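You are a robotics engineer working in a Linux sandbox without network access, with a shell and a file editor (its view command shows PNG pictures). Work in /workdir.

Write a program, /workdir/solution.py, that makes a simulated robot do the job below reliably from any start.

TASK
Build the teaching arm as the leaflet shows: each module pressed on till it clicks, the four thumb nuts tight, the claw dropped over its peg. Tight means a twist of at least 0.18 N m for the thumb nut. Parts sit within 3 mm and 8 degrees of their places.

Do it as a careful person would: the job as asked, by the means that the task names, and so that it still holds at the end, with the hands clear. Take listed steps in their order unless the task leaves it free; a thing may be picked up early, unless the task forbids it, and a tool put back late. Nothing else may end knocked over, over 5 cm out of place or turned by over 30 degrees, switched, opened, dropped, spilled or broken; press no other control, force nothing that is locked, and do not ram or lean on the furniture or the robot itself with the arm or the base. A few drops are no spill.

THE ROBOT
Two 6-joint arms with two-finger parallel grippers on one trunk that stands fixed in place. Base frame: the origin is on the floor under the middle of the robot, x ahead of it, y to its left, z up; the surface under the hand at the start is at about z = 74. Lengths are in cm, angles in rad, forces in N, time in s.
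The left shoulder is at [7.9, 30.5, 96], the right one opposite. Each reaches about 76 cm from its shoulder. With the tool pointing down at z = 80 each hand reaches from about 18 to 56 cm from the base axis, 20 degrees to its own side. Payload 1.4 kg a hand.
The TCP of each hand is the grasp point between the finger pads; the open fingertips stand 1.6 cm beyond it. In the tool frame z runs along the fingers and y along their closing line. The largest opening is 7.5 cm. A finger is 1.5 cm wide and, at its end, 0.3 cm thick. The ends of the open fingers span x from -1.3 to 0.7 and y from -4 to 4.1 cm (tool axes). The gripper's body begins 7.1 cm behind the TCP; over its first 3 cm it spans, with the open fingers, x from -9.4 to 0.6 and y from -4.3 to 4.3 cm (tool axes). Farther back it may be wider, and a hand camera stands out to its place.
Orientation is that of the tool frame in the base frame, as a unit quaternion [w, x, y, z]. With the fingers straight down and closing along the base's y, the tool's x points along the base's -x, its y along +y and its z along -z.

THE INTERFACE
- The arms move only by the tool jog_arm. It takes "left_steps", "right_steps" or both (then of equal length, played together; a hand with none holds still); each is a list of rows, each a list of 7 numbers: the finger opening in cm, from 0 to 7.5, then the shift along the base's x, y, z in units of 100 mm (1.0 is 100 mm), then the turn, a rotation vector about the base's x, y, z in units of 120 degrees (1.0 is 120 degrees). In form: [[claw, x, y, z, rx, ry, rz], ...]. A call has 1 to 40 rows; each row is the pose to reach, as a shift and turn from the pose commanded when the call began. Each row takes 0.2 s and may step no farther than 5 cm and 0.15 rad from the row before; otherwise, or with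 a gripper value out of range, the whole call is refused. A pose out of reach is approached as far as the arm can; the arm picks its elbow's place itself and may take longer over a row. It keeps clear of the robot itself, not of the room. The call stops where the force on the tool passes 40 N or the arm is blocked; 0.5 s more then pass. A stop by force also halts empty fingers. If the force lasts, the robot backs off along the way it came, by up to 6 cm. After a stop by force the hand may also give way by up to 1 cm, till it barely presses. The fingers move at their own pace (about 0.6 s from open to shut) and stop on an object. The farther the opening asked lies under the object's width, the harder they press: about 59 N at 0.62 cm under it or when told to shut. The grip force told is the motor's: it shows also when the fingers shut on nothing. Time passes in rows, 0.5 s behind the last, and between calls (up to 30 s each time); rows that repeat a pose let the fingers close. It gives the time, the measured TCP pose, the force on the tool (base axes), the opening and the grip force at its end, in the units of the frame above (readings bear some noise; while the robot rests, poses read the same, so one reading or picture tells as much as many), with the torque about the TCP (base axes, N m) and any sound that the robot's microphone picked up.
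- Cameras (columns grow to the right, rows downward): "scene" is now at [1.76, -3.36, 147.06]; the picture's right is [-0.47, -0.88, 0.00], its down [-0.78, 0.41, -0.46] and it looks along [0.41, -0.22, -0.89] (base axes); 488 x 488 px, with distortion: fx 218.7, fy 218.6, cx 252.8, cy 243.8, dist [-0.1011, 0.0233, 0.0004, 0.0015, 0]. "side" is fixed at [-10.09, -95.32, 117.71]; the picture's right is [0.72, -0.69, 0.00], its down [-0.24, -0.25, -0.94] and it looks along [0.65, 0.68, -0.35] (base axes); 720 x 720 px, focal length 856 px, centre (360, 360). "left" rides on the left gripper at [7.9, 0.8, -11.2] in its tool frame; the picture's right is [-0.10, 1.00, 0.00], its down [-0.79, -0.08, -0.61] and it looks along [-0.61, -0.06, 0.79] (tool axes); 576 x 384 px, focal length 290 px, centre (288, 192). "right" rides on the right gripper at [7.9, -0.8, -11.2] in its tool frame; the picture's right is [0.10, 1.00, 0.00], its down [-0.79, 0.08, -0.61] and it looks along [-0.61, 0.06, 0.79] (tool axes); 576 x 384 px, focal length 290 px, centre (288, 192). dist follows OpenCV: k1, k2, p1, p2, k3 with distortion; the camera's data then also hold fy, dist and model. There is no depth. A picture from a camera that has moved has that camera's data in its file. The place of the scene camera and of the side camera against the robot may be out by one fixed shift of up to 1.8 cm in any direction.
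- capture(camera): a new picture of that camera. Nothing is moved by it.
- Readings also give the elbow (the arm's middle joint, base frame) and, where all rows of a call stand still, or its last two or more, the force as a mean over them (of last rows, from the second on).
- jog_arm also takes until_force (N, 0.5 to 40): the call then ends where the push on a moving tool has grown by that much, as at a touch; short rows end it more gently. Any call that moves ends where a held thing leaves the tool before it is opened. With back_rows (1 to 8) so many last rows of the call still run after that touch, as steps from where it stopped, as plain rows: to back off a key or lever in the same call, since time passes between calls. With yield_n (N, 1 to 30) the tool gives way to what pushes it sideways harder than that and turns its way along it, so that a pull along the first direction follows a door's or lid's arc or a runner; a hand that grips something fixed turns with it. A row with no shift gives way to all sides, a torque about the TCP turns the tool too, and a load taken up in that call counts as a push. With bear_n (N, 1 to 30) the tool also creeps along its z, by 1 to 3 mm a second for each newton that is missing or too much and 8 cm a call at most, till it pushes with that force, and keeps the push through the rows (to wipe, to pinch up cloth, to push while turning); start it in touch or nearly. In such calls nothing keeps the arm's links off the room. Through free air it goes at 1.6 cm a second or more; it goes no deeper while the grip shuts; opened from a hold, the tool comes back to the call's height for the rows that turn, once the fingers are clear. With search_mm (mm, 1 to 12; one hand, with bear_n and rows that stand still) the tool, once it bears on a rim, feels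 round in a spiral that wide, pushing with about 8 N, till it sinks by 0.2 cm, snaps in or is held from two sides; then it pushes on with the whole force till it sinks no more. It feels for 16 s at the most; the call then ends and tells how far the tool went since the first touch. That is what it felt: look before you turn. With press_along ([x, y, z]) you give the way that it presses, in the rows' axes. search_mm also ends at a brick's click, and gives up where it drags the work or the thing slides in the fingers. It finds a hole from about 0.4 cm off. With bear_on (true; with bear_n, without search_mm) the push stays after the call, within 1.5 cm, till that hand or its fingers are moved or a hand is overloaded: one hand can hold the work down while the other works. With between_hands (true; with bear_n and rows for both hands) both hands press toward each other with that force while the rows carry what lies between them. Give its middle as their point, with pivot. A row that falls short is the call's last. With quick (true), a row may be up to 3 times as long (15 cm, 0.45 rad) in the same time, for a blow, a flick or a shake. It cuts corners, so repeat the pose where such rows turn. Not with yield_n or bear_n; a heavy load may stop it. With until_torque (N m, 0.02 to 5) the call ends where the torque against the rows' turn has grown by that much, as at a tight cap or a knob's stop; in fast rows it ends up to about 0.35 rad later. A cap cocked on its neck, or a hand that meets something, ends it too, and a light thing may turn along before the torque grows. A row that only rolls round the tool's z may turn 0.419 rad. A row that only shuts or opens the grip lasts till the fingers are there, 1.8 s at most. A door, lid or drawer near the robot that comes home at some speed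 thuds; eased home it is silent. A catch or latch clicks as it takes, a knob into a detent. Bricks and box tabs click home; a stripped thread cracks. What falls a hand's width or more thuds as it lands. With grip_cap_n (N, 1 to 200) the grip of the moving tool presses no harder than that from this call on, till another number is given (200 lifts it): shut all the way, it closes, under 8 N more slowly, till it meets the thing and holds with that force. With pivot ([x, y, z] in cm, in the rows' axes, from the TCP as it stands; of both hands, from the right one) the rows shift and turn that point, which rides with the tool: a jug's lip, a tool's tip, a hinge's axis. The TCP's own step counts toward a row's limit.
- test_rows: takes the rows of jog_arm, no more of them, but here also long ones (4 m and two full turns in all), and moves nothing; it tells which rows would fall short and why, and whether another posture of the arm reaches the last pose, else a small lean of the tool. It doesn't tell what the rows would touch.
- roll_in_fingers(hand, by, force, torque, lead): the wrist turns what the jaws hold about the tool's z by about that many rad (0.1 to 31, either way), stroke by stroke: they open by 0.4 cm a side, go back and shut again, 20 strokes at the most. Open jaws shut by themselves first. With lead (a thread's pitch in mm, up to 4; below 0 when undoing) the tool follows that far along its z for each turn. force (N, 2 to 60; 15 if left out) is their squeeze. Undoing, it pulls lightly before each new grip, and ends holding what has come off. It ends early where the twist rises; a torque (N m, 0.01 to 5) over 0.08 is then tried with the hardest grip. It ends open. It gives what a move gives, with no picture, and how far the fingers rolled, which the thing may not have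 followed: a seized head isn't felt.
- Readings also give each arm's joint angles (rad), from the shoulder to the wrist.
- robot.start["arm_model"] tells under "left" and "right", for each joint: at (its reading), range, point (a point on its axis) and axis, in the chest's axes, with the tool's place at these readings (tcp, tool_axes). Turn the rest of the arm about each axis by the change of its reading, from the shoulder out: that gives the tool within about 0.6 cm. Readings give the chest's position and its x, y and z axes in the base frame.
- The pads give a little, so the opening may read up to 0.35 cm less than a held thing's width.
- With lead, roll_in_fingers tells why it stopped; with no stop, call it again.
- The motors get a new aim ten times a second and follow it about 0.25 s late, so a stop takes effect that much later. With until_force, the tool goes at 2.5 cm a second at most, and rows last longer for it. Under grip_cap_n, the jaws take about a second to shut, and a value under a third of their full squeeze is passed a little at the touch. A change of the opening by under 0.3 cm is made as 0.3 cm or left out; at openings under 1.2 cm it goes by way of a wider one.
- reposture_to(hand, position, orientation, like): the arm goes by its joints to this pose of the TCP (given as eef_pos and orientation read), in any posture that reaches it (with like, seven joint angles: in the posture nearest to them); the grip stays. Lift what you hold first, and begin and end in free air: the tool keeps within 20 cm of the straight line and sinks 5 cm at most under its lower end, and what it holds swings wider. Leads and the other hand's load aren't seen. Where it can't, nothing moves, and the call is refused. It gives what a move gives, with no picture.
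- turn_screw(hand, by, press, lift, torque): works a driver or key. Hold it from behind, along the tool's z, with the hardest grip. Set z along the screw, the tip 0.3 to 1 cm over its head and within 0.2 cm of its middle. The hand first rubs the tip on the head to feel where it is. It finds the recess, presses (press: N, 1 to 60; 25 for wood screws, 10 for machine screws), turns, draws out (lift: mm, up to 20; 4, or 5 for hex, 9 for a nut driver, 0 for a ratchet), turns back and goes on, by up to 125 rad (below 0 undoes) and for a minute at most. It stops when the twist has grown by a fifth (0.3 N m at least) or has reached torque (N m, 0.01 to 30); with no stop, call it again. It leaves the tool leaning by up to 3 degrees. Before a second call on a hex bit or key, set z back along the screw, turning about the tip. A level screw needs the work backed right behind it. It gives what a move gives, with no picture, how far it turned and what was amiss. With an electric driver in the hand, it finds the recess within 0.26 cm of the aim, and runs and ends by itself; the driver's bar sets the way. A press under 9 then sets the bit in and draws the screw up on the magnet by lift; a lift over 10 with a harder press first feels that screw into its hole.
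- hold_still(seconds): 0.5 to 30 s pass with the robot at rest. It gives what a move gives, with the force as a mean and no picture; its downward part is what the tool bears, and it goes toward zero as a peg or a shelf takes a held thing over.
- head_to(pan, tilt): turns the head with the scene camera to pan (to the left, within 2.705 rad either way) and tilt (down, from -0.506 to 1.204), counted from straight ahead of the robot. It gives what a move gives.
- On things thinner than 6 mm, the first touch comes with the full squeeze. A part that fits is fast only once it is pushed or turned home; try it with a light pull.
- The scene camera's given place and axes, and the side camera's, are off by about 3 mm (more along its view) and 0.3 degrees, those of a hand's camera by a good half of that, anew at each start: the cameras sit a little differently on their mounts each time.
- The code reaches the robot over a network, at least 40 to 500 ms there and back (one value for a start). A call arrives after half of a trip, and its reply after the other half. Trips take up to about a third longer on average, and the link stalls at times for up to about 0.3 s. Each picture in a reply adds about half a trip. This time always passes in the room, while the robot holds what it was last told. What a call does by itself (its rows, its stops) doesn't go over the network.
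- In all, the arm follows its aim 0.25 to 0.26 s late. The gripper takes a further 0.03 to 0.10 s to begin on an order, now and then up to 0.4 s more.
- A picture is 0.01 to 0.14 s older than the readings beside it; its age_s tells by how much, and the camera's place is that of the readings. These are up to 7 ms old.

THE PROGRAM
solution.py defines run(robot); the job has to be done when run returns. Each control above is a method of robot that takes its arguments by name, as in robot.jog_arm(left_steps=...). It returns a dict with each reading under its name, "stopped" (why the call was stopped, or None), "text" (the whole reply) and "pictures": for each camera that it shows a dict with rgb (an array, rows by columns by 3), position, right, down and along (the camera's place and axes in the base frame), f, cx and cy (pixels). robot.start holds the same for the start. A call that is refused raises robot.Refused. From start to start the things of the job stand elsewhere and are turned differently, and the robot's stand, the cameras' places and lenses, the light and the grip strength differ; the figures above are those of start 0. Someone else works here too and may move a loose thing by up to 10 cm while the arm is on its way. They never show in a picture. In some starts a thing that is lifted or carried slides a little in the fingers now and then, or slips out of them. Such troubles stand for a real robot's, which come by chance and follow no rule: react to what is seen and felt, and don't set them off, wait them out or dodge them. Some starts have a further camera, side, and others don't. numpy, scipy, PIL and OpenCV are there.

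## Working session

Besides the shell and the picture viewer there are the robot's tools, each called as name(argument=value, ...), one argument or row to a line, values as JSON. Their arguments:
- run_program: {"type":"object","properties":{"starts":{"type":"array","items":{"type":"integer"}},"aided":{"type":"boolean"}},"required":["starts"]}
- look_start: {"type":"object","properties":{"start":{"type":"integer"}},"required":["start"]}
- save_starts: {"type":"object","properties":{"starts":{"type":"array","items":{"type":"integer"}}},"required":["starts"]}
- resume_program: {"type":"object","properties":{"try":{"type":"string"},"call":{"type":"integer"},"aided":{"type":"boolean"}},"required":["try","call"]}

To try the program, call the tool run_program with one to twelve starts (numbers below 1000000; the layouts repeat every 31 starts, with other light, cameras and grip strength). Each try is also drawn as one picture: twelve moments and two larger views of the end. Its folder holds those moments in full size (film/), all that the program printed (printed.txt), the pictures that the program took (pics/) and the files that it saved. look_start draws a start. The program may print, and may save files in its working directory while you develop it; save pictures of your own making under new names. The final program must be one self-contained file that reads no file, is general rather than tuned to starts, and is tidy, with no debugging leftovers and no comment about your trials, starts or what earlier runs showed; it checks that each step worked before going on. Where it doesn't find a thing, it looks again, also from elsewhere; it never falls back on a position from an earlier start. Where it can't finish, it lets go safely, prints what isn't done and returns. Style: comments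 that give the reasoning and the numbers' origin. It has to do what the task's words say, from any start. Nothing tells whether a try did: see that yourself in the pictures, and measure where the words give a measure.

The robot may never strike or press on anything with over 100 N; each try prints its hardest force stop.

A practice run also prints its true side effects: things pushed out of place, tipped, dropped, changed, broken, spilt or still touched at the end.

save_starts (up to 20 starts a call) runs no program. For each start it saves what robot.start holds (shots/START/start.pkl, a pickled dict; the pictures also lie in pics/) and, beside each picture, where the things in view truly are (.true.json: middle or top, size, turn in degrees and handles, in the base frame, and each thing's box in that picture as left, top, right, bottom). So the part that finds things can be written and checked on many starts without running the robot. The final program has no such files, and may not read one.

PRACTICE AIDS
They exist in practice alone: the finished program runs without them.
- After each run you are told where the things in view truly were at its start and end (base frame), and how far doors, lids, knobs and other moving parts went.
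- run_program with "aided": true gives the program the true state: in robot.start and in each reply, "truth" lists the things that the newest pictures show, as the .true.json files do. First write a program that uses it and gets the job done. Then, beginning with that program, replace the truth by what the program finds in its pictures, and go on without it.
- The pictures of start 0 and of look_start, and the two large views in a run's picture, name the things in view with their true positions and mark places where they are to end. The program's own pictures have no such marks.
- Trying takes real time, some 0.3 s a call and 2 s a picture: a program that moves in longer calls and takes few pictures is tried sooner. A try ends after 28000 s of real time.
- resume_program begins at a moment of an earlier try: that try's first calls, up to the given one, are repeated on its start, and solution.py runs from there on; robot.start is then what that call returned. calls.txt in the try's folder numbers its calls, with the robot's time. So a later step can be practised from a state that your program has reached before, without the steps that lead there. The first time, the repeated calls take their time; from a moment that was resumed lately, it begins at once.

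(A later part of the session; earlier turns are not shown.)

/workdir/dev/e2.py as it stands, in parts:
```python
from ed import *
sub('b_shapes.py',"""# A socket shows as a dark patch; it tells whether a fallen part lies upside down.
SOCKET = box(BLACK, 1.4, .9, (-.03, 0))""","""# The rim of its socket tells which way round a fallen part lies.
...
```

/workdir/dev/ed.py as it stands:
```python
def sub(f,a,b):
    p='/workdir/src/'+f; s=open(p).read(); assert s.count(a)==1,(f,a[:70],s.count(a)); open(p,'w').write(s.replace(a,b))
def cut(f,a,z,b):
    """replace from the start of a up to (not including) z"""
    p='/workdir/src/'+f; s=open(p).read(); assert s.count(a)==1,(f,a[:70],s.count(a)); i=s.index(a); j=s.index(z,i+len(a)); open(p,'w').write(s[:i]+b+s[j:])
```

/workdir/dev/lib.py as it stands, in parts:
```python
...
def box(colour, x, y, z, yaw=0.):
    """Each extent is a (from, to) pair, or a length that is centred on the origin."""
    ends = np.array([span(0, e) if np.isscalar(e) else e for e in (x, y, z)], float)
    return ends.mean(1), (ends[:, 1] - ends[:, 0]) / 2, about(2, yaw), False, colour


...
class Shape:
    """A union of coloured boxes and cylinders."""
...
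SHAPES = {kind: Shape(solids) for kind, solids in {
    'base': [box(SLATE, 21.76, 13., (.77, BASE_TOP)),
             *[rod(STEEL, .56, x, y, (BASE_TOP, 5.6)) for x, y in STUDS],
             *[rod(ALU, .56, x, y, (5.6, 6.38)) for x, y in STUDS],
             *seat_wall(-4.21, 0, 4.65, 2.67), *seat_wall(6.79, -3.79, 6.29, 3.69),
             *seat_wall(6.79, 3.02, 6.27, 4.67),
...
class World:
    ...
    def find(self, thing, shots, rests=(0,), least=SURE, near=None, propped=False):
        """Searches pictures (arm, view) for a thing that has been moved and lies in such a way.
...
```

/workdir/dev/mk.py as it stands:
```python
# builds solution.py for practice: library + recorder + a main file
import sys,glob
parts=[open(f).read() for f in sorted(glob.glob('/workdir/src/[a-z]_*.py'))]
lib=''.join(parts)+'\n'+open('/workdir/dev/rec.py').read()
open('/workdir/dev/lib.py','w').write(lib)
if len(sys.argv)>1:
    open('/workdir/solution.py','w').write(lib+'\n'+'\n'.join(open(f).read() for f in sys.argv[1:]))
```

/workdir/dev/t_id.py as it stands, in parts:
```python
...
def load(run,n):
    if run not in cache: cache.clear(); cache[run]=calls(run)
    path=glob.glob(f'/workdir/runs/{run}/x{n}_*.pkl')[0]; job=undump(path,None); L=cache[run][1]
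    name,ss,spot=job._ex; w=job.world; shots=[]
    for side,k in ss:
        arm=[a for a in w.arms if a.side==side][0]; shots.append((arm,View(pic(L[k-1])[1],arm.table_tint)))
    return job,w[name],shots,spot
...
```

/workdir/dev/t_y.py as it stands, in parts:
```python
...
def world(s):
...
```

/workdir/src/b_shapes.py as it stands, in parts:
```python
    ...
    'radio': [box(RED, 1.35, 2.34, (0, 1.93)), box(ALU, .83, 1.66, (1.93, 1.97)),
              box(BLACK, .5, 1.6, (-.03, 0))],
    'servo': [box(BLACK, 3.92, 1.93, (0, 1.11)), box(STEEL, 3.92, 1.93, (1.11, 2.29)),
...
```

View /workdir/v/a.png

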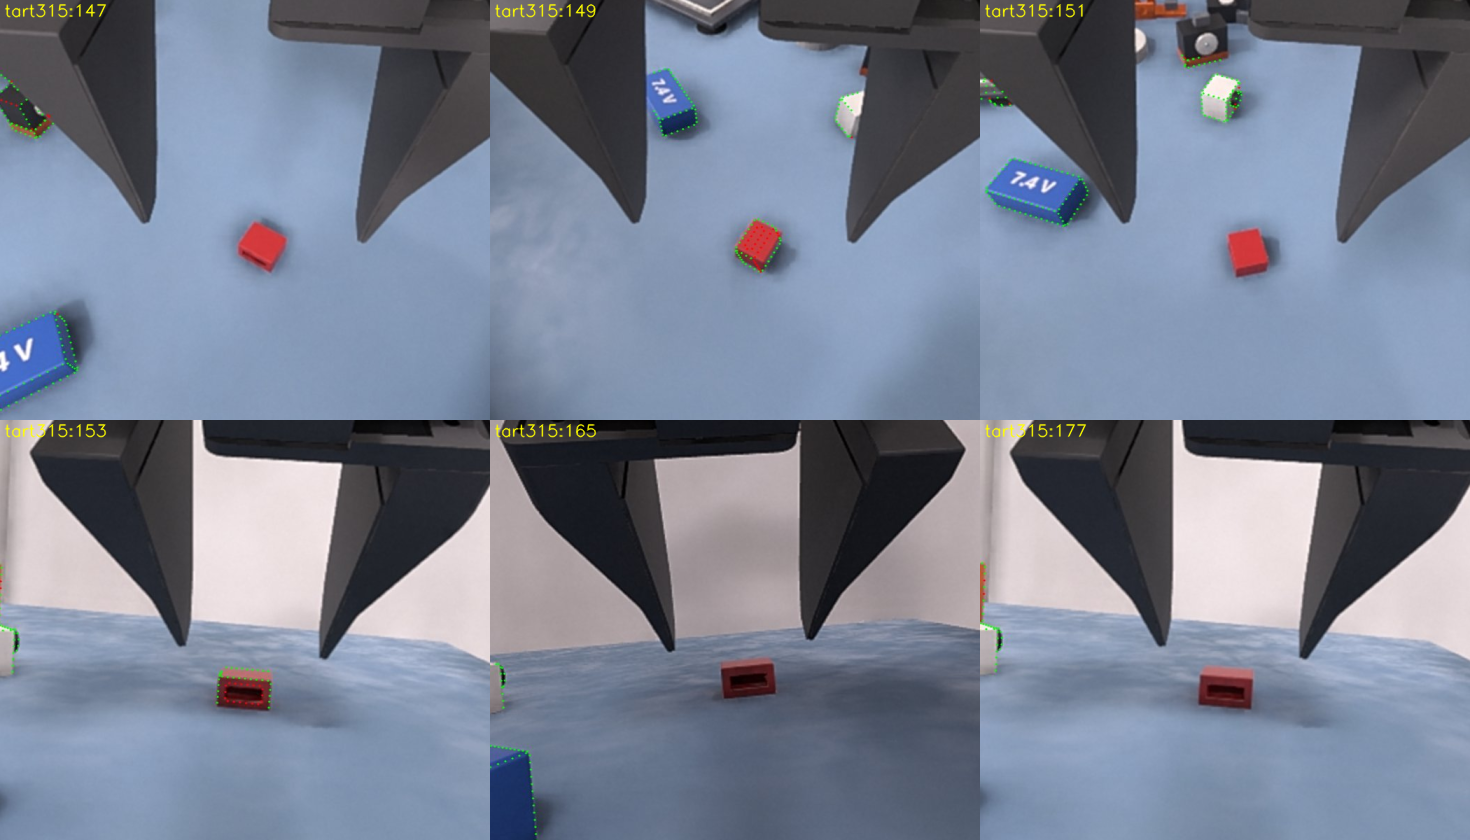

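```bash
cd /workdir/dev; python - <<'EOF'
from ed import *
sub('b_shapes.py',"box(BLACK, .5, 1.6, (-.03, 0))],","box(ANY, .5, 1.6, (-.03, 0))],")
EOF
python mk.py; ls ../runs/03[78]_*/x*_radio.pkl | sed 's/.*runs\/\(.*\)\/x\([0-9]*\)_.*/\1:\2/' | tr '\n' ' ' > /tmp/radios; cat /tmp/radios; echo; python t_id.py $(cat /tmp/radios) | awk '/trial/{n++; if(n>3) next} !/trial/{n=0} {print}' | cut -c1-130
```

```text
037_start300:39 037_start305:40 037_start307:72 037_start308:40 037_start309:148 037_start310:107 037_start311:134 038_start314:104 038_start314:129 038_start315:151 038_start315:161 038_start315:175 038_start315:185 038_start315:195 038_start320:73 038_start321:57 038_start323:140 038_start323:164 038_start323:176 
037_start300:39 radio
   trial radio 4 [ 47.51 -44.92  74.66] -156 lean 1 support 0.82 edges 37.9 colours 1510
   trial radio 4 [ 49.27 -44.13  74.68] 24 lean 1 support 0.74 edges 30.1 colours 1325
   trial radio 2 [ 47.78 -43.57  75.1 ] -157 lean 3 support 0.45 edges 2.3 colours 1231
  -> 4 [ 47.51 -44.92  74.66] 9.6
037_start305:40 radio
   trial radio 0 [ 39.72 -34.41  74.01] -93 lean 1 support 0.83 edges 57.7 colours 930
   trial radio 5 [ 39.72 -34.42  75.94] -94 lean 0 support 0.78 edges 42.4 colours 740
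  -> 0 [ 39.73 -34.4   74.02] 2.8
037_start307:72 radio
   trial radio 5 [ 46.86 -35.78  75.93] 42 lean 0 support 0.78 edges 39.4 colours 1103
   trial radio 1 [ 46.09 -34.98  75.12] 40 lean 4 support 0.56 edges 11.9 colours 818
   trial radio 4 [ 46.09 -36.45  74.84] -140 lean 11 support 0.55 edges 10.1 colours 812
  -> 5 [ 46.86 -35.78  75.93] 6.4
037_start308:40 radio
   trial radio 0 [ 38.35 -30.15  73.98] -126 lean 1 support 0.83 edges 52.8 colours 898
   trial radio 5 [ 38.35 -30.15  75.93] -127 lean 0 support 0.77 edges 36.9 colours 685
  -> 0 [ 38.35 -30.15  74.01] 2.2
037_start309:148 radio
   trial radio 1 [ 42.94 -34.28  75.17] 71 lean 0 support 0.72 edges 29.3 colours 931
   trial radio 1 [ 44.75 -34.91  75.15] -110 lean 1 support 0.73 edges 31.2 colours 858
   trial radio 1 [ 43.6  -35.45  75.13] 157 lean 10 support 0.40 edges -5.4 colours 603
  -> 1 [ 44.75 -34.91  75.15] 6.7
037_start310:107 radio
   trial radio 0 [ 50.31 -61.12  74.03] -134 lean 1 support 0.82 edges 48.3 colours 849
   trial radio 5 [ 50.31 -61.12  75.94] 46 lean 0 support 0.76 edges 33.7 colours 689
  -> 0 [ 50.32 -61.12  74.03] 2.0
037_start311:134 radio
   trial radio 5 [ 43.43 -50.77  75.85] -64 lean 1 support 0.71 edges 28.7 colours 1089
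   trial radio 2 [ 42.52 -51.2   75.01] -62 lean 5 support 0.48 edges 3.1 colours 1014
   trial radio 1 [ 44.22 -50.28  74.87] -62 lean 4 support 0.43 edges -2.2 colours 825
  -> 5 [ 43.43 -50.77  75.85] 9.7
038_start314:104 radio
   trial radio 4 [ 40.63 -43.    74.65] 50 lean 1 support 0.77 edges 32.8 colours 1422
   trial radio 4 [ 39.38 -44.47  74.67] -131 lean 1 support 0.76 edges 30.5 colours 1434
   trial radio 1 [ 39.06 -43.38  75.29] 46 lean 8 support 0.42 edges -3.3 colours 724
  -> 4 [ 40.63 -43.    74.65] 10.8
038_start314:129 radio
   trial radio 4 [ 32.31 -11.4   74.65] 120 lean 0 support 0.77 edges 31.0 colours 1426
   trial radio 4 [ 33.27 -13.07  74.67] -60 lean 1 support 0.74 edges 29.7 colours 1378
   trial radio 2 [ 31.75 -13.22  75.41] -55 lean 6 support 0.46 edges 0.9 colours 958
  -> 4 [ 32.31 -11.4   74.65] 14.6
038_start315:151 radio
   trial radio 3 [ 31.15 -34.42  74.63] -83 lean 1 support 0.76 edges 29.5 colours 1427
   trial radio 3 [ 31.38 -36.33  74.65] 97 lean 1 support 0.72 edges 27.7 colours 1337
   trial radio 1 [ 29.9  -35.71  75.29] 96 lean 10 support 0.39 edges -3.4 colours 947
  -> 3 [ 31.15 -34.42  74.63] 10.8
038_start315:161 radio
   trial radio 3 [ 31.15 -34.44  74.58] -83 lean 1 support 0.75 edges 24.4 colours 1418
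   trial radio 3 [ 31.41 -36.35  74.58] 98 lean 1 support 0.71 edges 23.0 colours 1298
   trial radio 3 [ 30.26 -35.73  74.95] 11 lean 5 support 0.49 edges 4.0 colours 1036
  -> 3 [ 31.15 -34.44  74.58] 11.0
038_start315:175 radio
   trial radio 3 [ 31.14 -34.42  74.61] -83 lean 1 support 0.76 edges 27.6 colours 1417
   trial radio 3 [ 31.39 -36.34  74.6 ] 98 lean 1 support 0.73 edges 26.7 colours 1332
   trial radio 2 [ 29.87 -35.71  75.29] -84 lean 10 support 0.42 edges -2.1 colours 948
  -> 3 [ 31.14 -34.42  74.61] 12.0
038_start315:185 radio
   trial radio 3 [ 31.14 -34.42  74.62] -83 lean 1 support 0.75 edges 28.9 colours 1431
   trial radio 3 [ 31.36 -36.34  74.63] 97 lean 1 support 0.71 edges 27.4 colours 1333
   trial radio 2 [ 29.83 -35.69  75.35] -84 lean 9 support 0.42 edges -1.5 colours 959
  -> 3 [ 31.14 -34.42  74.62] 12.3
038_start315:195 radio
   trial radio 3 [ 31.13 -34.42  74.63] -82 lean 1 support 0.77 edges 30.3 colours 1432
   trial radio 3 [ 31.38 -36.34  74.6 ] 97 lean 1 support 0.74 edges 29.0 colours 1323
   trial radio 2 [ 29.95 -35.42  75.09] -79 lean 11 support 0.49 edges 4.2 colours 1186
  -> 3 [ 31.13 -34.42  74.63] 10.2
038_start320:73 radio
   trial radio 4 [ 51.31 -33.53  74.79] 113 lean 2 support 0.59 edges 13.0 colours 1477
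   trial radio 4 [ 52.04 -35.33  74.82] -67 lean 2 support 0.51 edges 5.3 colours 1369
   trial radio 1 [ 50.51 -34.71  75.25] 112 lean 3 support 0.38 edges -7.4 colours 1236
PROPPED
   trial radio 4 [ 51.31 -33.53  74.79] 113 lean 2 support 0.59 edges 13.0 colours 1477
   trial radio 3 [ 51.36 -33.52  74.78] -68 lean 2 support 0.59 edges 11.9 colours 1482
   trial radio 3 [ 51.41 -33.52  74.57] -70 lean 42 support 0.46 edges 0.3 colours 1421
  -> 4 [ 51.31 -33.53  74.79] 29.1
038_start321:57 radio
   trial radio 0 [ 59.11 -51.42  74.  ] -63 lean 1 support 0.83 edges 43.0 colours 728
   trial radio 5 [ 59.14 -51.42  75.93] -62 lean 1 support 0.79 edges 32.8 colours 632
  -> 0 [ 59.12 -51.43  74.02] 1.7
038_start323:140 radio
   trial radio 3 [ 34.51 -18.2   74.67] -17 lean 0 support 0.81 edges 37.6 colours 1398
   trial radio 4 [ 36.36 -18.77  74.68] -17 lean 1 support 0.76 edges 33.2 colours 1341
   trial radio 5 [ 35.68 -18.56  75.37] 162 lean 2 support 0.56 edges 9.1 colours 992
  -> 3 [ 34.51 -18.2   74.67] 8.3
038_start323:164 radio
   trial radio 5 [37.39 24.59 75.88] -119 lean 0 support 0.74 edges 34.7 colours 1001
   trial radio 1 [36.51 25.03 75.05] 62 lean 7 support 0.56 edges 10.4 colours 901
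   trial radio 3 [36.76 23.55 75.12] 61 lean 3 support 0.47 edges 2.3 colours 636
  -> 5 [37.39 24.59 75.88] 6.0
038_start323:176 radio
   trial radio 5 [37.39 24.57 75.89] -119 lean 0 support 0.76 edges 37.1 colours 976
   trial radio 2 [36.55 25.02 75.  ] -118 lean 7 support 0.56 edges 10.7 colours 912
   trial radio 3 [36.89 23.87 74.66] 50 lean 4 support 0.43 edges -2.6 colours 742
  -> 5 [37.39 24.57 75.89] 7.1
```

```bash
cd /workdir; for r in 314 323; do awk -F'dropping radio' 'NF>1{p=1} p' runs/038_start$r/log.txt | grep -v "look\|trial" | awk '/##### (recov|FAIL)/{print; exit} {print}' | cut -c1-170; done; awk -F'dropping head' 'NF>1{p=1} p' runs/038_start313/log.txt | grep -v "look\|trial" | awk '/##### (recov|FAIL)/{print; exit} {print}' | cut -c1-170; sed -n 255,263p runs/038_start319/log.txt | cut -c1-170
```

```text
[92 177s] ##### dropping radio (1.71 5.58 3.67|8.2 21.1 10.4)
[96 184s] SEEK radio [ 42.81 -40.72  74.03]
[98 187s]    relock radio 0.23 [ 40.32 -43.5   74.03] 0 -52
[104 198s]    examined radio 4 [ 39.38 -44.48  74.67] 91.0
[104 198s] ===== righting radio 4 4
[106 212s]   approach (0.47 -0.93 -4.61|-0.3 -0.9 -0.8) moved (-0.01 0.00 0.02|0.4 -0.6 -0.0)
[108 213s]   approach (0.07 -0.19 -2.07|0.4 0.0 0.1) moved (-0.02 0.01 0.03|0.7 -0.8 -0.0)
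[109 216s]   gripped 1.9 53.3 [-3.4  2.   2.7] (-0.01 0.07 -0.05|0.2 0.1 0.4)
[111 218s]   lifted (0.04 0.01 -0.01|-0.0 -0.2 0.0) 0.81 1.9
[115 230s]   down -0.1 [-2.5 -1.2  7.2] 2.2
[117 232s] ===== righting radio 4 0
[120 244s]    relock radio 0.44 [ 33.54 -13.76  74.67] 4 -71
[120 244s] SETBACK radio the radio is not where it was | fit:2634 set_on:2743 stand_up:2579 relay:2525 pick:2449 confirm:1206
[120 244s] SEEK radio [ 33.24 -13.09  74.68]
[123 254s]    relock radio 0.81 [ 33.27 -13.12  74.68] 4 -75
[129 264s]    examined radio 4 [ 32.31 -11.39  74.64] 89.6
[129 264s] ===== righting radio 4 4
[131 284s]   approach (-1.20 -0.66 -4.36|-0.8 1.2 -1.1) moved (-0.01 -0.01 0.03|-0.4 0.4 -0.3)
[133 286s]   approach (-0.37 -0.32 -2.06|0.1 -0.1 0.0) moved (-0.02 -0.02 0.06|-0.4 0.6 -0.3)
[134 290s]   gripped 1.9 52.4 [2.6 1.6 1.8] (0.03 0.02 0.09|-0.2 0.2 0.0)
[136 291s]   lifted (0.02 -0.01 -0.08|0.1 0.1 -0.0) 0.78 1.9
[140 300s]   down -0.1 [-2.4  0.1  6.8] 1.4
[142 303s] ===== righting radio 4 0
[145 314s]   approach (-1.22 2.25 -3.94|0.1 0.2 -1.0) moved (0.01 0.00 0.00|-0.0 -0.0 0.0)
[147 316s]   approach (-0.65 1.25 -1.71|-0.2 0.3 0.2) moved (0.00 0.00 0.01|-0.0 -0.0 0.1)
[148 319s]   gripped 2.31 52.7 [ 0.8 -0.3  2.2] (0.02 -0.14 -0.00|0.1 -0.1 -0.1)
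[150 320s]   lifted (0.07 0.00 -0.03|-0.0 -0.1 0.0) 0.67 2.31
[155 334s]   down -0.1 [ 0.2 -0.1  4.6] 3.2
[156 335s]   down -0.4 [ 0.4 -0.3  3.4] 3.2
[157 337s]   down -0.7 [-3.9 -4.7  9. ] 3.2
[162 352s]   approach (1.72 -1.04 -4.10|-0.2 -0.6 0.9) moved (0.01 0.10 -0.01|0.0 -0.0 0.7)
[164 354s]   approach (0.77 -0.30 -2.10|0.2 0.3 0.3) moved (0.01 0.11 -0.01|-0.0 -0.0 0.4)
[165 356s]   gripped 1.33 53.2 [-2.6  1.4  2. ] (-0.07 -0.05 0.06|-0.1 -0.2 -0.3)
[167 358s]   lifted (0.05 -0.04 -0.04|-0.0 -0.0 0.0) 0.75 1.33
[171 368s]   down -0.1 [-4.5  7.6  0.9] 1.8
[172 370s]   down -0.4 [ 1.8 -4.8  9.3] 1.8
[174 372s] ##### recovered radio [ 41.04 -12.14  74.03]
[128 232s] ##### dropping radio (3.40 7.02 2.49|27.8 -32.2 -20.8)
[132 240s] SEEK radio [ 38.64 -21.44  74.03]
[134 244s]    relock radio 0.24 [ 35.92 -18.67  74.03] 0 -86
[140 256s]    examined radio 3 [ 34.5  -18.2   74.68] 90.0
[140 256s] ===== righting radio 3 0
[142 277s]   approach (-3.10 0.68 -3.23|-0.6 2.2 -0.9) moved (0.01 0.00 -0.02|-0.1 -0.4 -0.1)
[144 278s]   approach (-1.00 0.48 -1.71|0.2 -0.7 -0.1) moved (0.01 0.01 -0.01|-0.1 -0.3 -0.1)
[145 281s]   gripped 2.34 53.5 [-1.6 -0.1  0.2] (-0.05 -0.13 -0.07|0.1 0.1 0.2)
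[147 283s]   lifted (0.03 -0.00 -0.07|-0.0 0.3 0.0) 0.85 2.34
[151 296s]   down -0.1 [-2.  -4.7  3.6] 2.7
[152 297s]   down -0.4 [-0.5 -0.1  3.9] 2.7
[153 298s]   down -0.7 [-3.8 -6.   6.5] 2.7
[155 301s]    relock radio 0.0 [37.05 25.22 74.02] 0 63
[155 301s] SETBACK radio the radio is not where it was | fit:2634 set_on:2743 stand_up:2579 relay:2528 put_down:2520 confirm:1206
[155 301s] SEEK radio [37.31 24.39 74.03]
[158 311s]    relock radio 0.46 [37.34 24.57 74.03] 0 60
[164 323s]    examined radio 5 [37.39 24.58 75.88] 179.7
[164 323s] ===== righting radio 5 4
[167 363s]    relock radio 0.0 [37.08 24.41 75.92] 5 -120
[167 363s] SETBACK radio the radio is not where it was | fit:2634 set_on:2743 stand_up:2579 relay:2525 pick:2449 confirm:1206
[167 363s] SEEK radio [37.38 24.58 75.9 ]
[170 374s]    relock radio 0.52 [37.36 24.57 75.9 ] 5 -122
[176 385s]    examined radio 5 [37.39 24.57 75.89] 179.6
[176 385s] ===== righting radio 5 4
[179 425s]   approach (1.55 3.23 -2.91|0.7 0.3 -0.1) moved (-0.01 -0.00 0.02|-0.0 -0.2 0.1)
[181 427s]   approach (0.61 1.49 -1.51|-0.4 0.4 0.2) moved (-0.01 -0.00 0.03|-0.0 -0.2 0.2)
[182 430s]   gripped 2.34 53.9 [-3.1 -6.1  2.5] (0.04 -0.22 -0.13|-0.2 -0.1 0.0)
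[184 431s]   lifted (0.01 0.01 -0.01|-0.0 -0.2 0.0) 0.75 2.34
[189 445s]   down -0.1 [-3.4  1.3  3. ] 2.3
[190 446s]   down -0.4 [-2.7  0.5  5.4] 2.3
[192 449s] ===== righting radio 4 0
[195 461s]   approach (1.51 -3.46 -2.58|-0.7 0.8 -0.3) moved (-0.00 -0.01 0.01|-0.0 0.0 0.1)
[197 462s]   approach (0.67 -1.35 -1.33|0.5 0.4 -0.0) moved (0.00 -0.00 0.01|0.0 0.0 -0.0)
[198 465s]   gripped 2.31 53.8 [-4.1  6.4  2. ] (0.12 0.04 -0.11|-0.2 -0.5 0.1)
[200 466s]   lifted (-0.08 -0.03 -0.01|0.0 -0.2 -0.1) 0.78 2.31
[204 478s]   down -0.1 [-4.8  1.6  2.8] 2.4
[205 480s]   down -0.4 [-3.2  0.8  5.2] 2.4
[206 481s]   down -0.7 [-1.  -0.2  7.8] 2.4
[211 495s]   approach (0.67 0.92 -4.49|0.7 -0.8 1.3) moved (0.01 -0.01 0.00|-0.0 -0.0 0.3)
[213 496s]   approach (0.33 0.44 -2.24|-0.0 0.3 0.0) moved (0.01 -0.02 0.00|-0.0 -0.0 0.3)
[214 499s]   gripped 1.33 54.3 [-2.3  0.3  1.1] (-0.13 -0.03 0.11|-0.1 0.4 -0.6)
[216 501s]   lifted (-0.03 -0.02 -0.05|-0.0 0.1 0.1) 0.75 1.33
[220 512s]   down -0.1 [-5.4 -0.6  4.8] 2.9
[221 513s]   down -0.4 [ 0.7 -0.7 11. ] 2.9
[223 516s] ##### recovered radio [48.89 31.88 74.03]
[79 164s] ##### dropping head (-0.90 -2.92 3.91|-6.2 -13.7 -9.8)
[83 171s] SEEK head [62.56 30.82 74.03]
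[85 174s]    relock head 0.0 [60.76 28.33 74.02] 0 -111
[91 185s]    examined head 2 [66.8  31.13 75.29] 89.8
[91 185s] ===== righting head 2 2
[93 195s]   approach (2.22 -0.82 -4.17|-0.2 -0.2 -0.5) moved (-0.00 0.01 0.00|-0.1 0.0 0.0)
[95 197s]   approach (0.80 -0.68 -1.73|0.3 0.3 0.6) moved (-0.01 -0.00 0.01|0.1 0.3 0.1)
[96 201s]   gripped 2.32 55.2 [-1.   0.7  2.6] (-0.11 0.05 0.12|0.2 0.4 0.2)
[98 202s]   lifted (-0.11 -0.00 0.02|-0.0 0.8 0.0) 0.82 2.32
[103 217s]   down -0.1 [-1.1 -0.1  9.1] 1.5
[105 219s] ===== righting head 2 0
[108 232s]   approach (-1.78 -3.38 -3.01|-1.5 0.0 0.5) moved (-0.07 0.03 0.05|0.0 -0.0 0.4)
[110 234s]    relock head 0.35 [ 31.43 -24.08  75.39] 2 -33
[110 234s] SETBACK head the head is not where it was | fit:2634 set_on:2743 stand_up:2579 relay:2525 pick:2449 confirm:1206
[110 234s] SEEK head [ 32.69 -22.87  75.38]
[113 245s]    relock head 0.8 [ 32.65 -22.74  75.38] 2 -30
[119 254s]    examined head 2 [ 32.7  -22.72  75.28] 90.1
[119 254s] ===== righting head 2 0
[122 275s]   approach (-1.81 -3.07 -2.77|-1.5 0.7 -0.8) moved (-0.02 -0.01 0.07|-0.1 0.1 -0.2)
[124 277s]   approach (-1.36 -1.25 -1.48|-0.5 0.7 0.1) moved (-0.02 -0.01 0.07|-0.2 0.3 -0.3)
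[125 280s]   gripped 2.58 54.9 [0.9 1.4 1.1] (0.12 0.16 -0.21|0.7 -0.4 -0.2)
[127 282s]    slide 0 0 (-0.35 -0.01 -0.08|-0.0 0.7 -0.1) 0.52 32 least 0.55
[127 282s]    slide 0 12 (0.39 0.00 0.23|-0.0 12.0 -0.0) 0.4 41 least 0.55
[127 282s]    slide 0 -12 (-0.33 0.00 -0.31|0.0 -12.0 -0.0) 0.43 43 least 0.55
[127 282s]    slide 0.7 0 (0.51 -0.00 0.48|-0.0 -0.0 -0.0) 0.19 34 least 0.55
[127 282s]    slide 0.7 12 (0.89 0.00 0.71|0.0 12.0 0.0) 0.07 48 least 0.55
[127 282s]    slide 0.7 -12 (0.18 0.00 0.18|-0.0 -12.0 -0.0) 0.14 56 least 0.55
[127 282s]    slide 1.4 0 (1.01 0.00 0.97|-0.0 0.0 0.0) 0.12 68 least 0.55
[127 282s]    slide 1.4 12 (1.40 0.00 1.20|0.0 12.0 0.0) 0.07 47 least 0.55
[127 282s]    slide 1.4 -12 (0.68 -0.00 0.66|-0.0 -12.0 0.0) 0.11 70 least 0.55
[127 282s]    slide 2.1 0 (1.52 -0.00 1.45|0.0 0.0 0.0) 0.06 57 least 0.55
[127 282s]    slide 2.1 12 (1.91 0.00 1.68|0.0 12.0 -0.0) 0.05 46 least 0.55
[127 282s]    slide 2.1 -12 (1.19 -0.00 1.14|-0.0 -12.0 -0.0) 0.11 68 least 0.55
[127 282s]   lifted (-0.22 -0.01 -0.15|-0.0 0.8 0.0) 0.5 2.58
[132 299s]   down -0.1 [-3.4  0.5  6.3] 0.3
[136 310s]   approach (0.12 -0.06 -4.54|-0.5 -0.5 0.9) moved (0.00 -0.01 0.00|-0.0 -0.0 -0.1)
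[138 312s]   approach (-0.04 0.08 -2.20|0.1 0.4 0.2) moved (0.00 -0.01 0.01|-0.0 -0.0 -0.2)
[139 314s]   gripped 2.52 55.0 [-3.2  0.6  3.5] (0.03 -0.03 0.06|-0.0 0.0 -0.3)
[141 316s]   lifted (0.01 -0.00 -0.05|-0.1 0.2 0.0) 0.79 2.52
[146 330s]   down -0.1 [-3.6  3.7  3.8] 0.7
[148 333s] ##### recovered head [37.13  2.16 74.04]
[172 376s] look base:0.74 tray:0.74 shoulder:0.80 elbow:0.78
[174 380s]   down -0.1 [-0.4  0.6  4.2] 1.4
[175 382s]   down -0.4 [-2.5  1.9 13.6] 1.4
[177 384s] look base:0.76 tray:0.76 shoulder:0.80 elbow:0.80 nut 1:0.84
[177 384s] ##### recovered elbow [32.84 11.87 74.03]
[179 391s] look head:0.08
[179 391s] look deck:0.11 head:0.32
[179 391s]    relock head 0.32 [76.28 31.63 74.03] 0 -53
[179 391s] ##### SETBACK the head is not where it was | run:2754 pick:2449 confirm:1206
```

```bash
cd /workdir/dev; python t_id.py -q 038_start323:140 037_start309:148 038_start314:104 038_start314:129 038_start320:73 038_start315:151
```

```text
038_start323:140 radio
  -> 3 [ 34.51 -18.2   74.67] 8.9
037_start309:148 radio
  -> 1 [ 44.75 -34.91  75.15] 6.1
038_start314:104 radio
  -> 4 [ 40.63 -43.    74.65] 10.6
038_start314:129 radio
  -> 4 [ 32.31 -11.4   74.65] 12.0
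038_start320:73 radio
PROPPED
  -> 4 [ 51.31 -33.53  74.79] 30.5
038_start315:151 radio
  -> 3 [ 31.15 -34.42  74.63] 10.4
```

View /workdir/v/a.png

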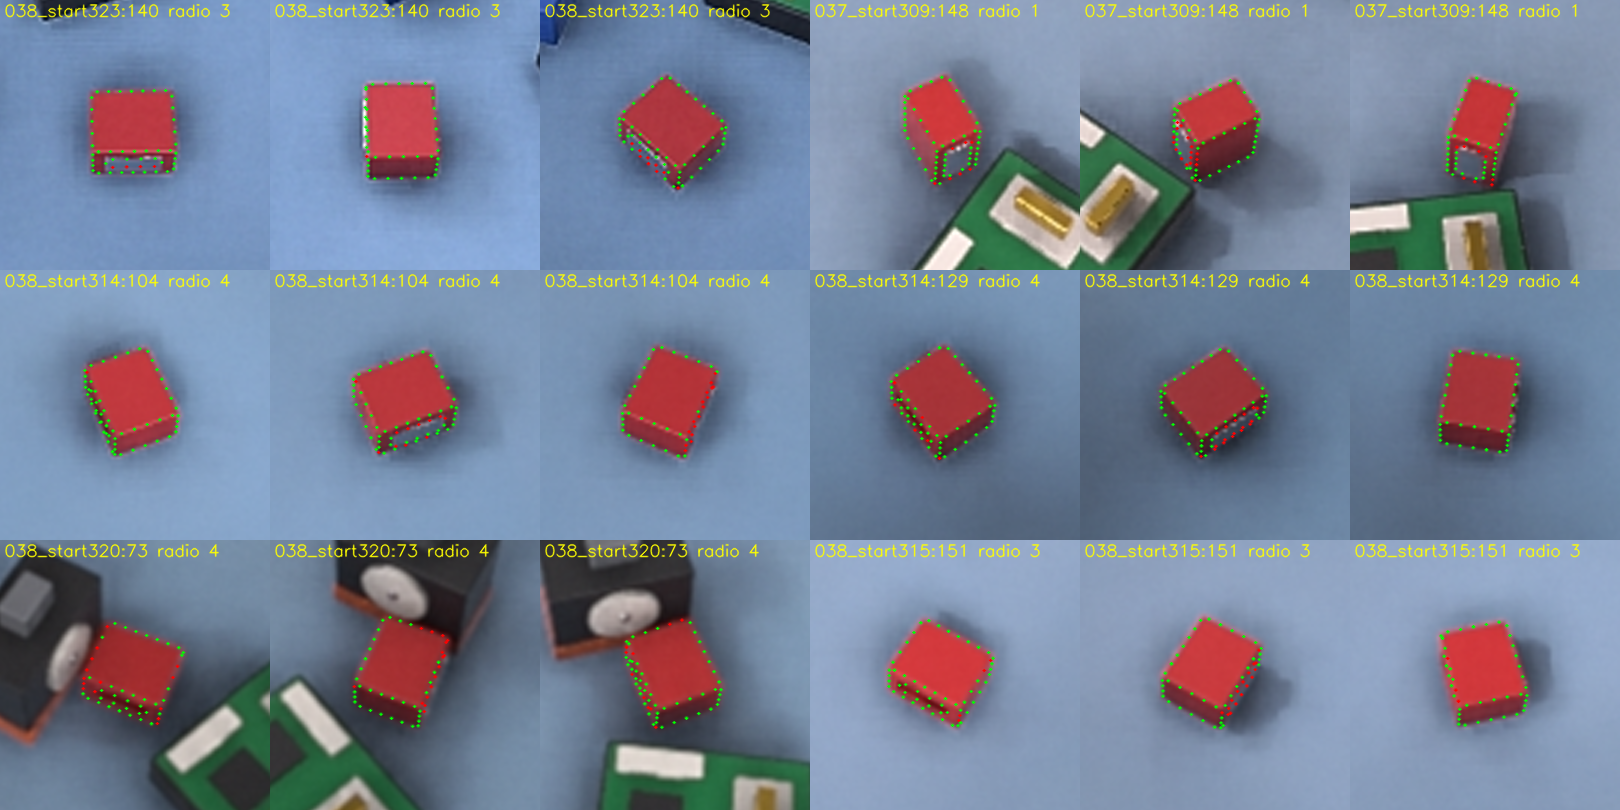

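```bash
cd /workdir/dev; cat > t_rad.py <<'EOF'
from t_id import *
import lib
cases=['038_start323:140','037_start309:148','038_start314:104','038_start314:129','038_start315:151','038_start320:73','037_start300:39','037_start305:40','037_start307:72']
plate,sock=getattr(lib,sys.argv[1]),getattr(lib,sys.argv[2])
sh=Shape([box(RED, 1.35, 2.34, (0, 1.93)), box(plate, .83, 1.66, (1.93, 1.97)), box(sock, .5, 1.6, (-.03, 0))])
lib.SHAPES['radio']=sh; lib.snap=lambda *a:None
for a in cases:
    run,n=a.split(':'); job,thing,shots,spot=load(run,int(n)); thing.shape=sh; out=[]
    def lg(*x):
        if 'trial' in x[0]:
            s=x[-1].split(); out.append((float(s[3])+float(s[5])/40,x[2],x[3][:2].round(1),s[1]))
    lib.log=lg; job.world.find(thing,shots,range(6),.68,spot); out.sort(key=lambda o:-o[0])
    print(sys.argv[1:],a,' | '.join(f'{o[0]:.1f} r{o[1]} {o[2]} {o[3]}' for o in out[:2]))
EOF
(python t_rad.py MIRROR RED > /tmp/r1 & python t_rad.py MIRROR BLACK > /tmp/r2; wait); (python t_rad.py MIRROR ANY > /tmp/r3 & python t_rad.py ALU RED > /tmp/r4; wait); cat /tmp/r[1-4]
```

```text
['MIRROR', 'RED'] 038_start323:140 69.0 r3 [ 34.5 -18.2] 0.80 | 67.5 r4 [ 36.4 -18.8] 0.78
['MIRROR', 'RED'] 037_start309:148 53.2 r1 [ 44.7 -34.9] 0.74 | 48.1 r1 [ 43.  -34.3] 0.72
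['MIRROR', 'RED'] 038_start314:104 69.7 r4 [ 40.6 -43. ] 0.79 | 64.2 r4 [ 39.4 -44.5] 0.78
['MIRROR', 'RED'] 038_start314:129 67.0 r4 [ 32.3 -11.4] 0.76 | 63.8 r4 [ 33.3 -13.1] 0.75
['MIRROR', 'RED'] 038_start315:151 67.1 r3 [ 31.1 -34.4] 0.78 | 61.9 r4 [ 31.4 -36.3] 0.75
['MIRROR', 'RED'] 038_start320:73 50.6 r4 [ 51.3 -33.5] 0.60 | 43.0 r4 [ 52.1 -35.3] 0.56
['MIRROR', 'RED'] 037_start300:39 77.7 r4 [ 47.5 -44.9] 0.83 | 65.5 r4 [ 49.3 -44.1] 0.77
['MIRROR', 'RED'] 037_start305:40 71.5 r0 [ 39.7 -34.4] 0.81
['MIRROR', 'RED'] 037_start307:72 60.7 r5 [ 46.9 -35.8] 0.78 | 38.5 r1 [ 46.1 -35. ] 0.62
['MIRROR', 'BLACK'] 038_start323:140 72.8 r3 [ 34.5 -18.2] 0.80 | 67.5 r4 [ 36.4 -18.8] 0.78
['MIRROR', 'BLACK'] 037_start309:148 53.6 r1 [ 42.9 -34.3] 0.71 | 53.2 r1 [ 44.7 -34.9] 0.74
['MIRROR', 'BLACK'] 038_start314:104 68.4 r4 [ 40.6 -43. ] 0.77 | 68.1 r4 [ 39.4 -44.5] 0.77
['MIRROR', 'BLACK'] 038_start314:129 64.8 r4 [ 33.3 -13.1] 0.75 | 63.8 r4 [ 32.3 -11.4] 0.74
['MIRROR', 'BLACK'] 038_start315:151 62.0 r3 [ 31.4 -36.3] 0.74 | 60.6 r3 [ 31.1 -34.4] 0.73
['MIRROR', 'BLACK'] 038_start320:73 44.0 r4 [ 51.3 -33.5] 0.54 | 43.2 r4 [ 52.  -35.3] 0.57
['MIRROR', 'BLACK'] 037_start300:39 65.5 r4 [ 49.3 -44.1] 0.78 | 63.8 r4 [ 47.5 -44.9] 0.74
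['MIRROR', 'BLACK'] 037_start305:40 71.5 r0 [ 39.7 -34.4] 0.81 | 62.2 r5 [ 39.7 -34.4] 0.76
['MIRROR', 'BLACK'] 037_start307:72 39.2 r5 [ 46.9 -35.8] 0.58 | 32.2 r3 [ 47.4 -35.3] 0.58
['MIRROR', 'ANY'] 038_start323:140 72.7 r3 [ 34.5 -18.2] 0.81 | 67.5 r4 [ 36.4 -18.8] 0.78
['MIRROR', 'ANY'] 037_start309:148 53.2 r1 [ 44.7 -34.9] 0.74 | 52.8 r1 [ 42.9 -34.3] 0.72
['MIRROR', 'ANY'] 038_start314:104 70.0 r4 [ 40.6 -43. ] 0.79 | 67.2 r4 [ 39.4 -44.5] 0.78
['MIRROR', 'ANY'] 038_start314:129 67.0 r4 [ 32.3 -11.4] 0.77 | 65.1 r4 [ 33.3 -13.1] 0.75
['MIRROR', 'ANY'] 038_start315:151 66.1 r3 [ 31.1 -34.4] 0.78 | 62.7 r3 [ 31.4 -36.3] 0.75
['MIRROR', 'ANY'] 038_start320:73 50.0 r4 [ 51.3 -33.5] 0.60 | 43.4 r4 [ 52.  -35.3] 0.56
['MIRROR', 'ANY'] 037_start300:39 75.7 r4 [ 47.5 -44.9] 0.82 | 65.5 r4 [ 49.3 -44.1] 0.78
['MIRROR', 'ANY'] 037_start305:40 71.5 r0 [ 39.7 -34.4] 0.81 | 60.9 r5 [ 39.7 -34.4] 0.78
['MIRROR', 'ANY'] 037_start307:72 67.0 r5 [ 46.9 -35.8] 0.78 | 32.4 r1 [ 46.1 -35. ] 0.56
['ALU', 'RED'] 038_start323:140 66.8 r3 [ 34.5 -18.2] 0.80 | 66.7 r4 [ 36.4 -18.8] 0.76
['ALU', 'RED'] 037_start309:148 52.6 r1 [ 44.7 -34.9] 0.73 | 48.8 r1 [ 43.  -34.3] 0.73
['ALU', 'RED'] 038_start314:104 68.5 r4 [ 40.6 -43. ] 0.78 | 63.1 r4 [ 39.4 -44.5] 0.76
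['ALU', 'RED'] 038_start314:129 67.0 r4 [ 32.3 -11.4] 0.76 | 62.8 r4 [ 33.3 -13.1] 0.73
['ALU', 'RED'] 038_start315:151 66.4 r3 [ 31.1 -34.4] 0.77 | 61.0 r3 [ 31.4 -36.3] 0.72
['ALU', 'RED'] 038_start320:73 50.7 r4 [ 51.3 -33.5] 0.59 | 40.2 r4 [ 52.  -35.3] 0.52
['ALU', 'RED'] 037_start300:39 77.7 r4 [ 47.5 -44.9] 0.83 | 62.9 r4 [ 49.3 -44.1] 0.73
['ALU', 'RED'] 037_start305:40 81.0 r0 [ 39.7 -34.4] 0.83
['ALU', 'RED'] 037_start307:72 60.7 r5 [ 46.9 -35.8] 0.78 | 38.5 r1 [ 46.1 -35. ] 0.62
```

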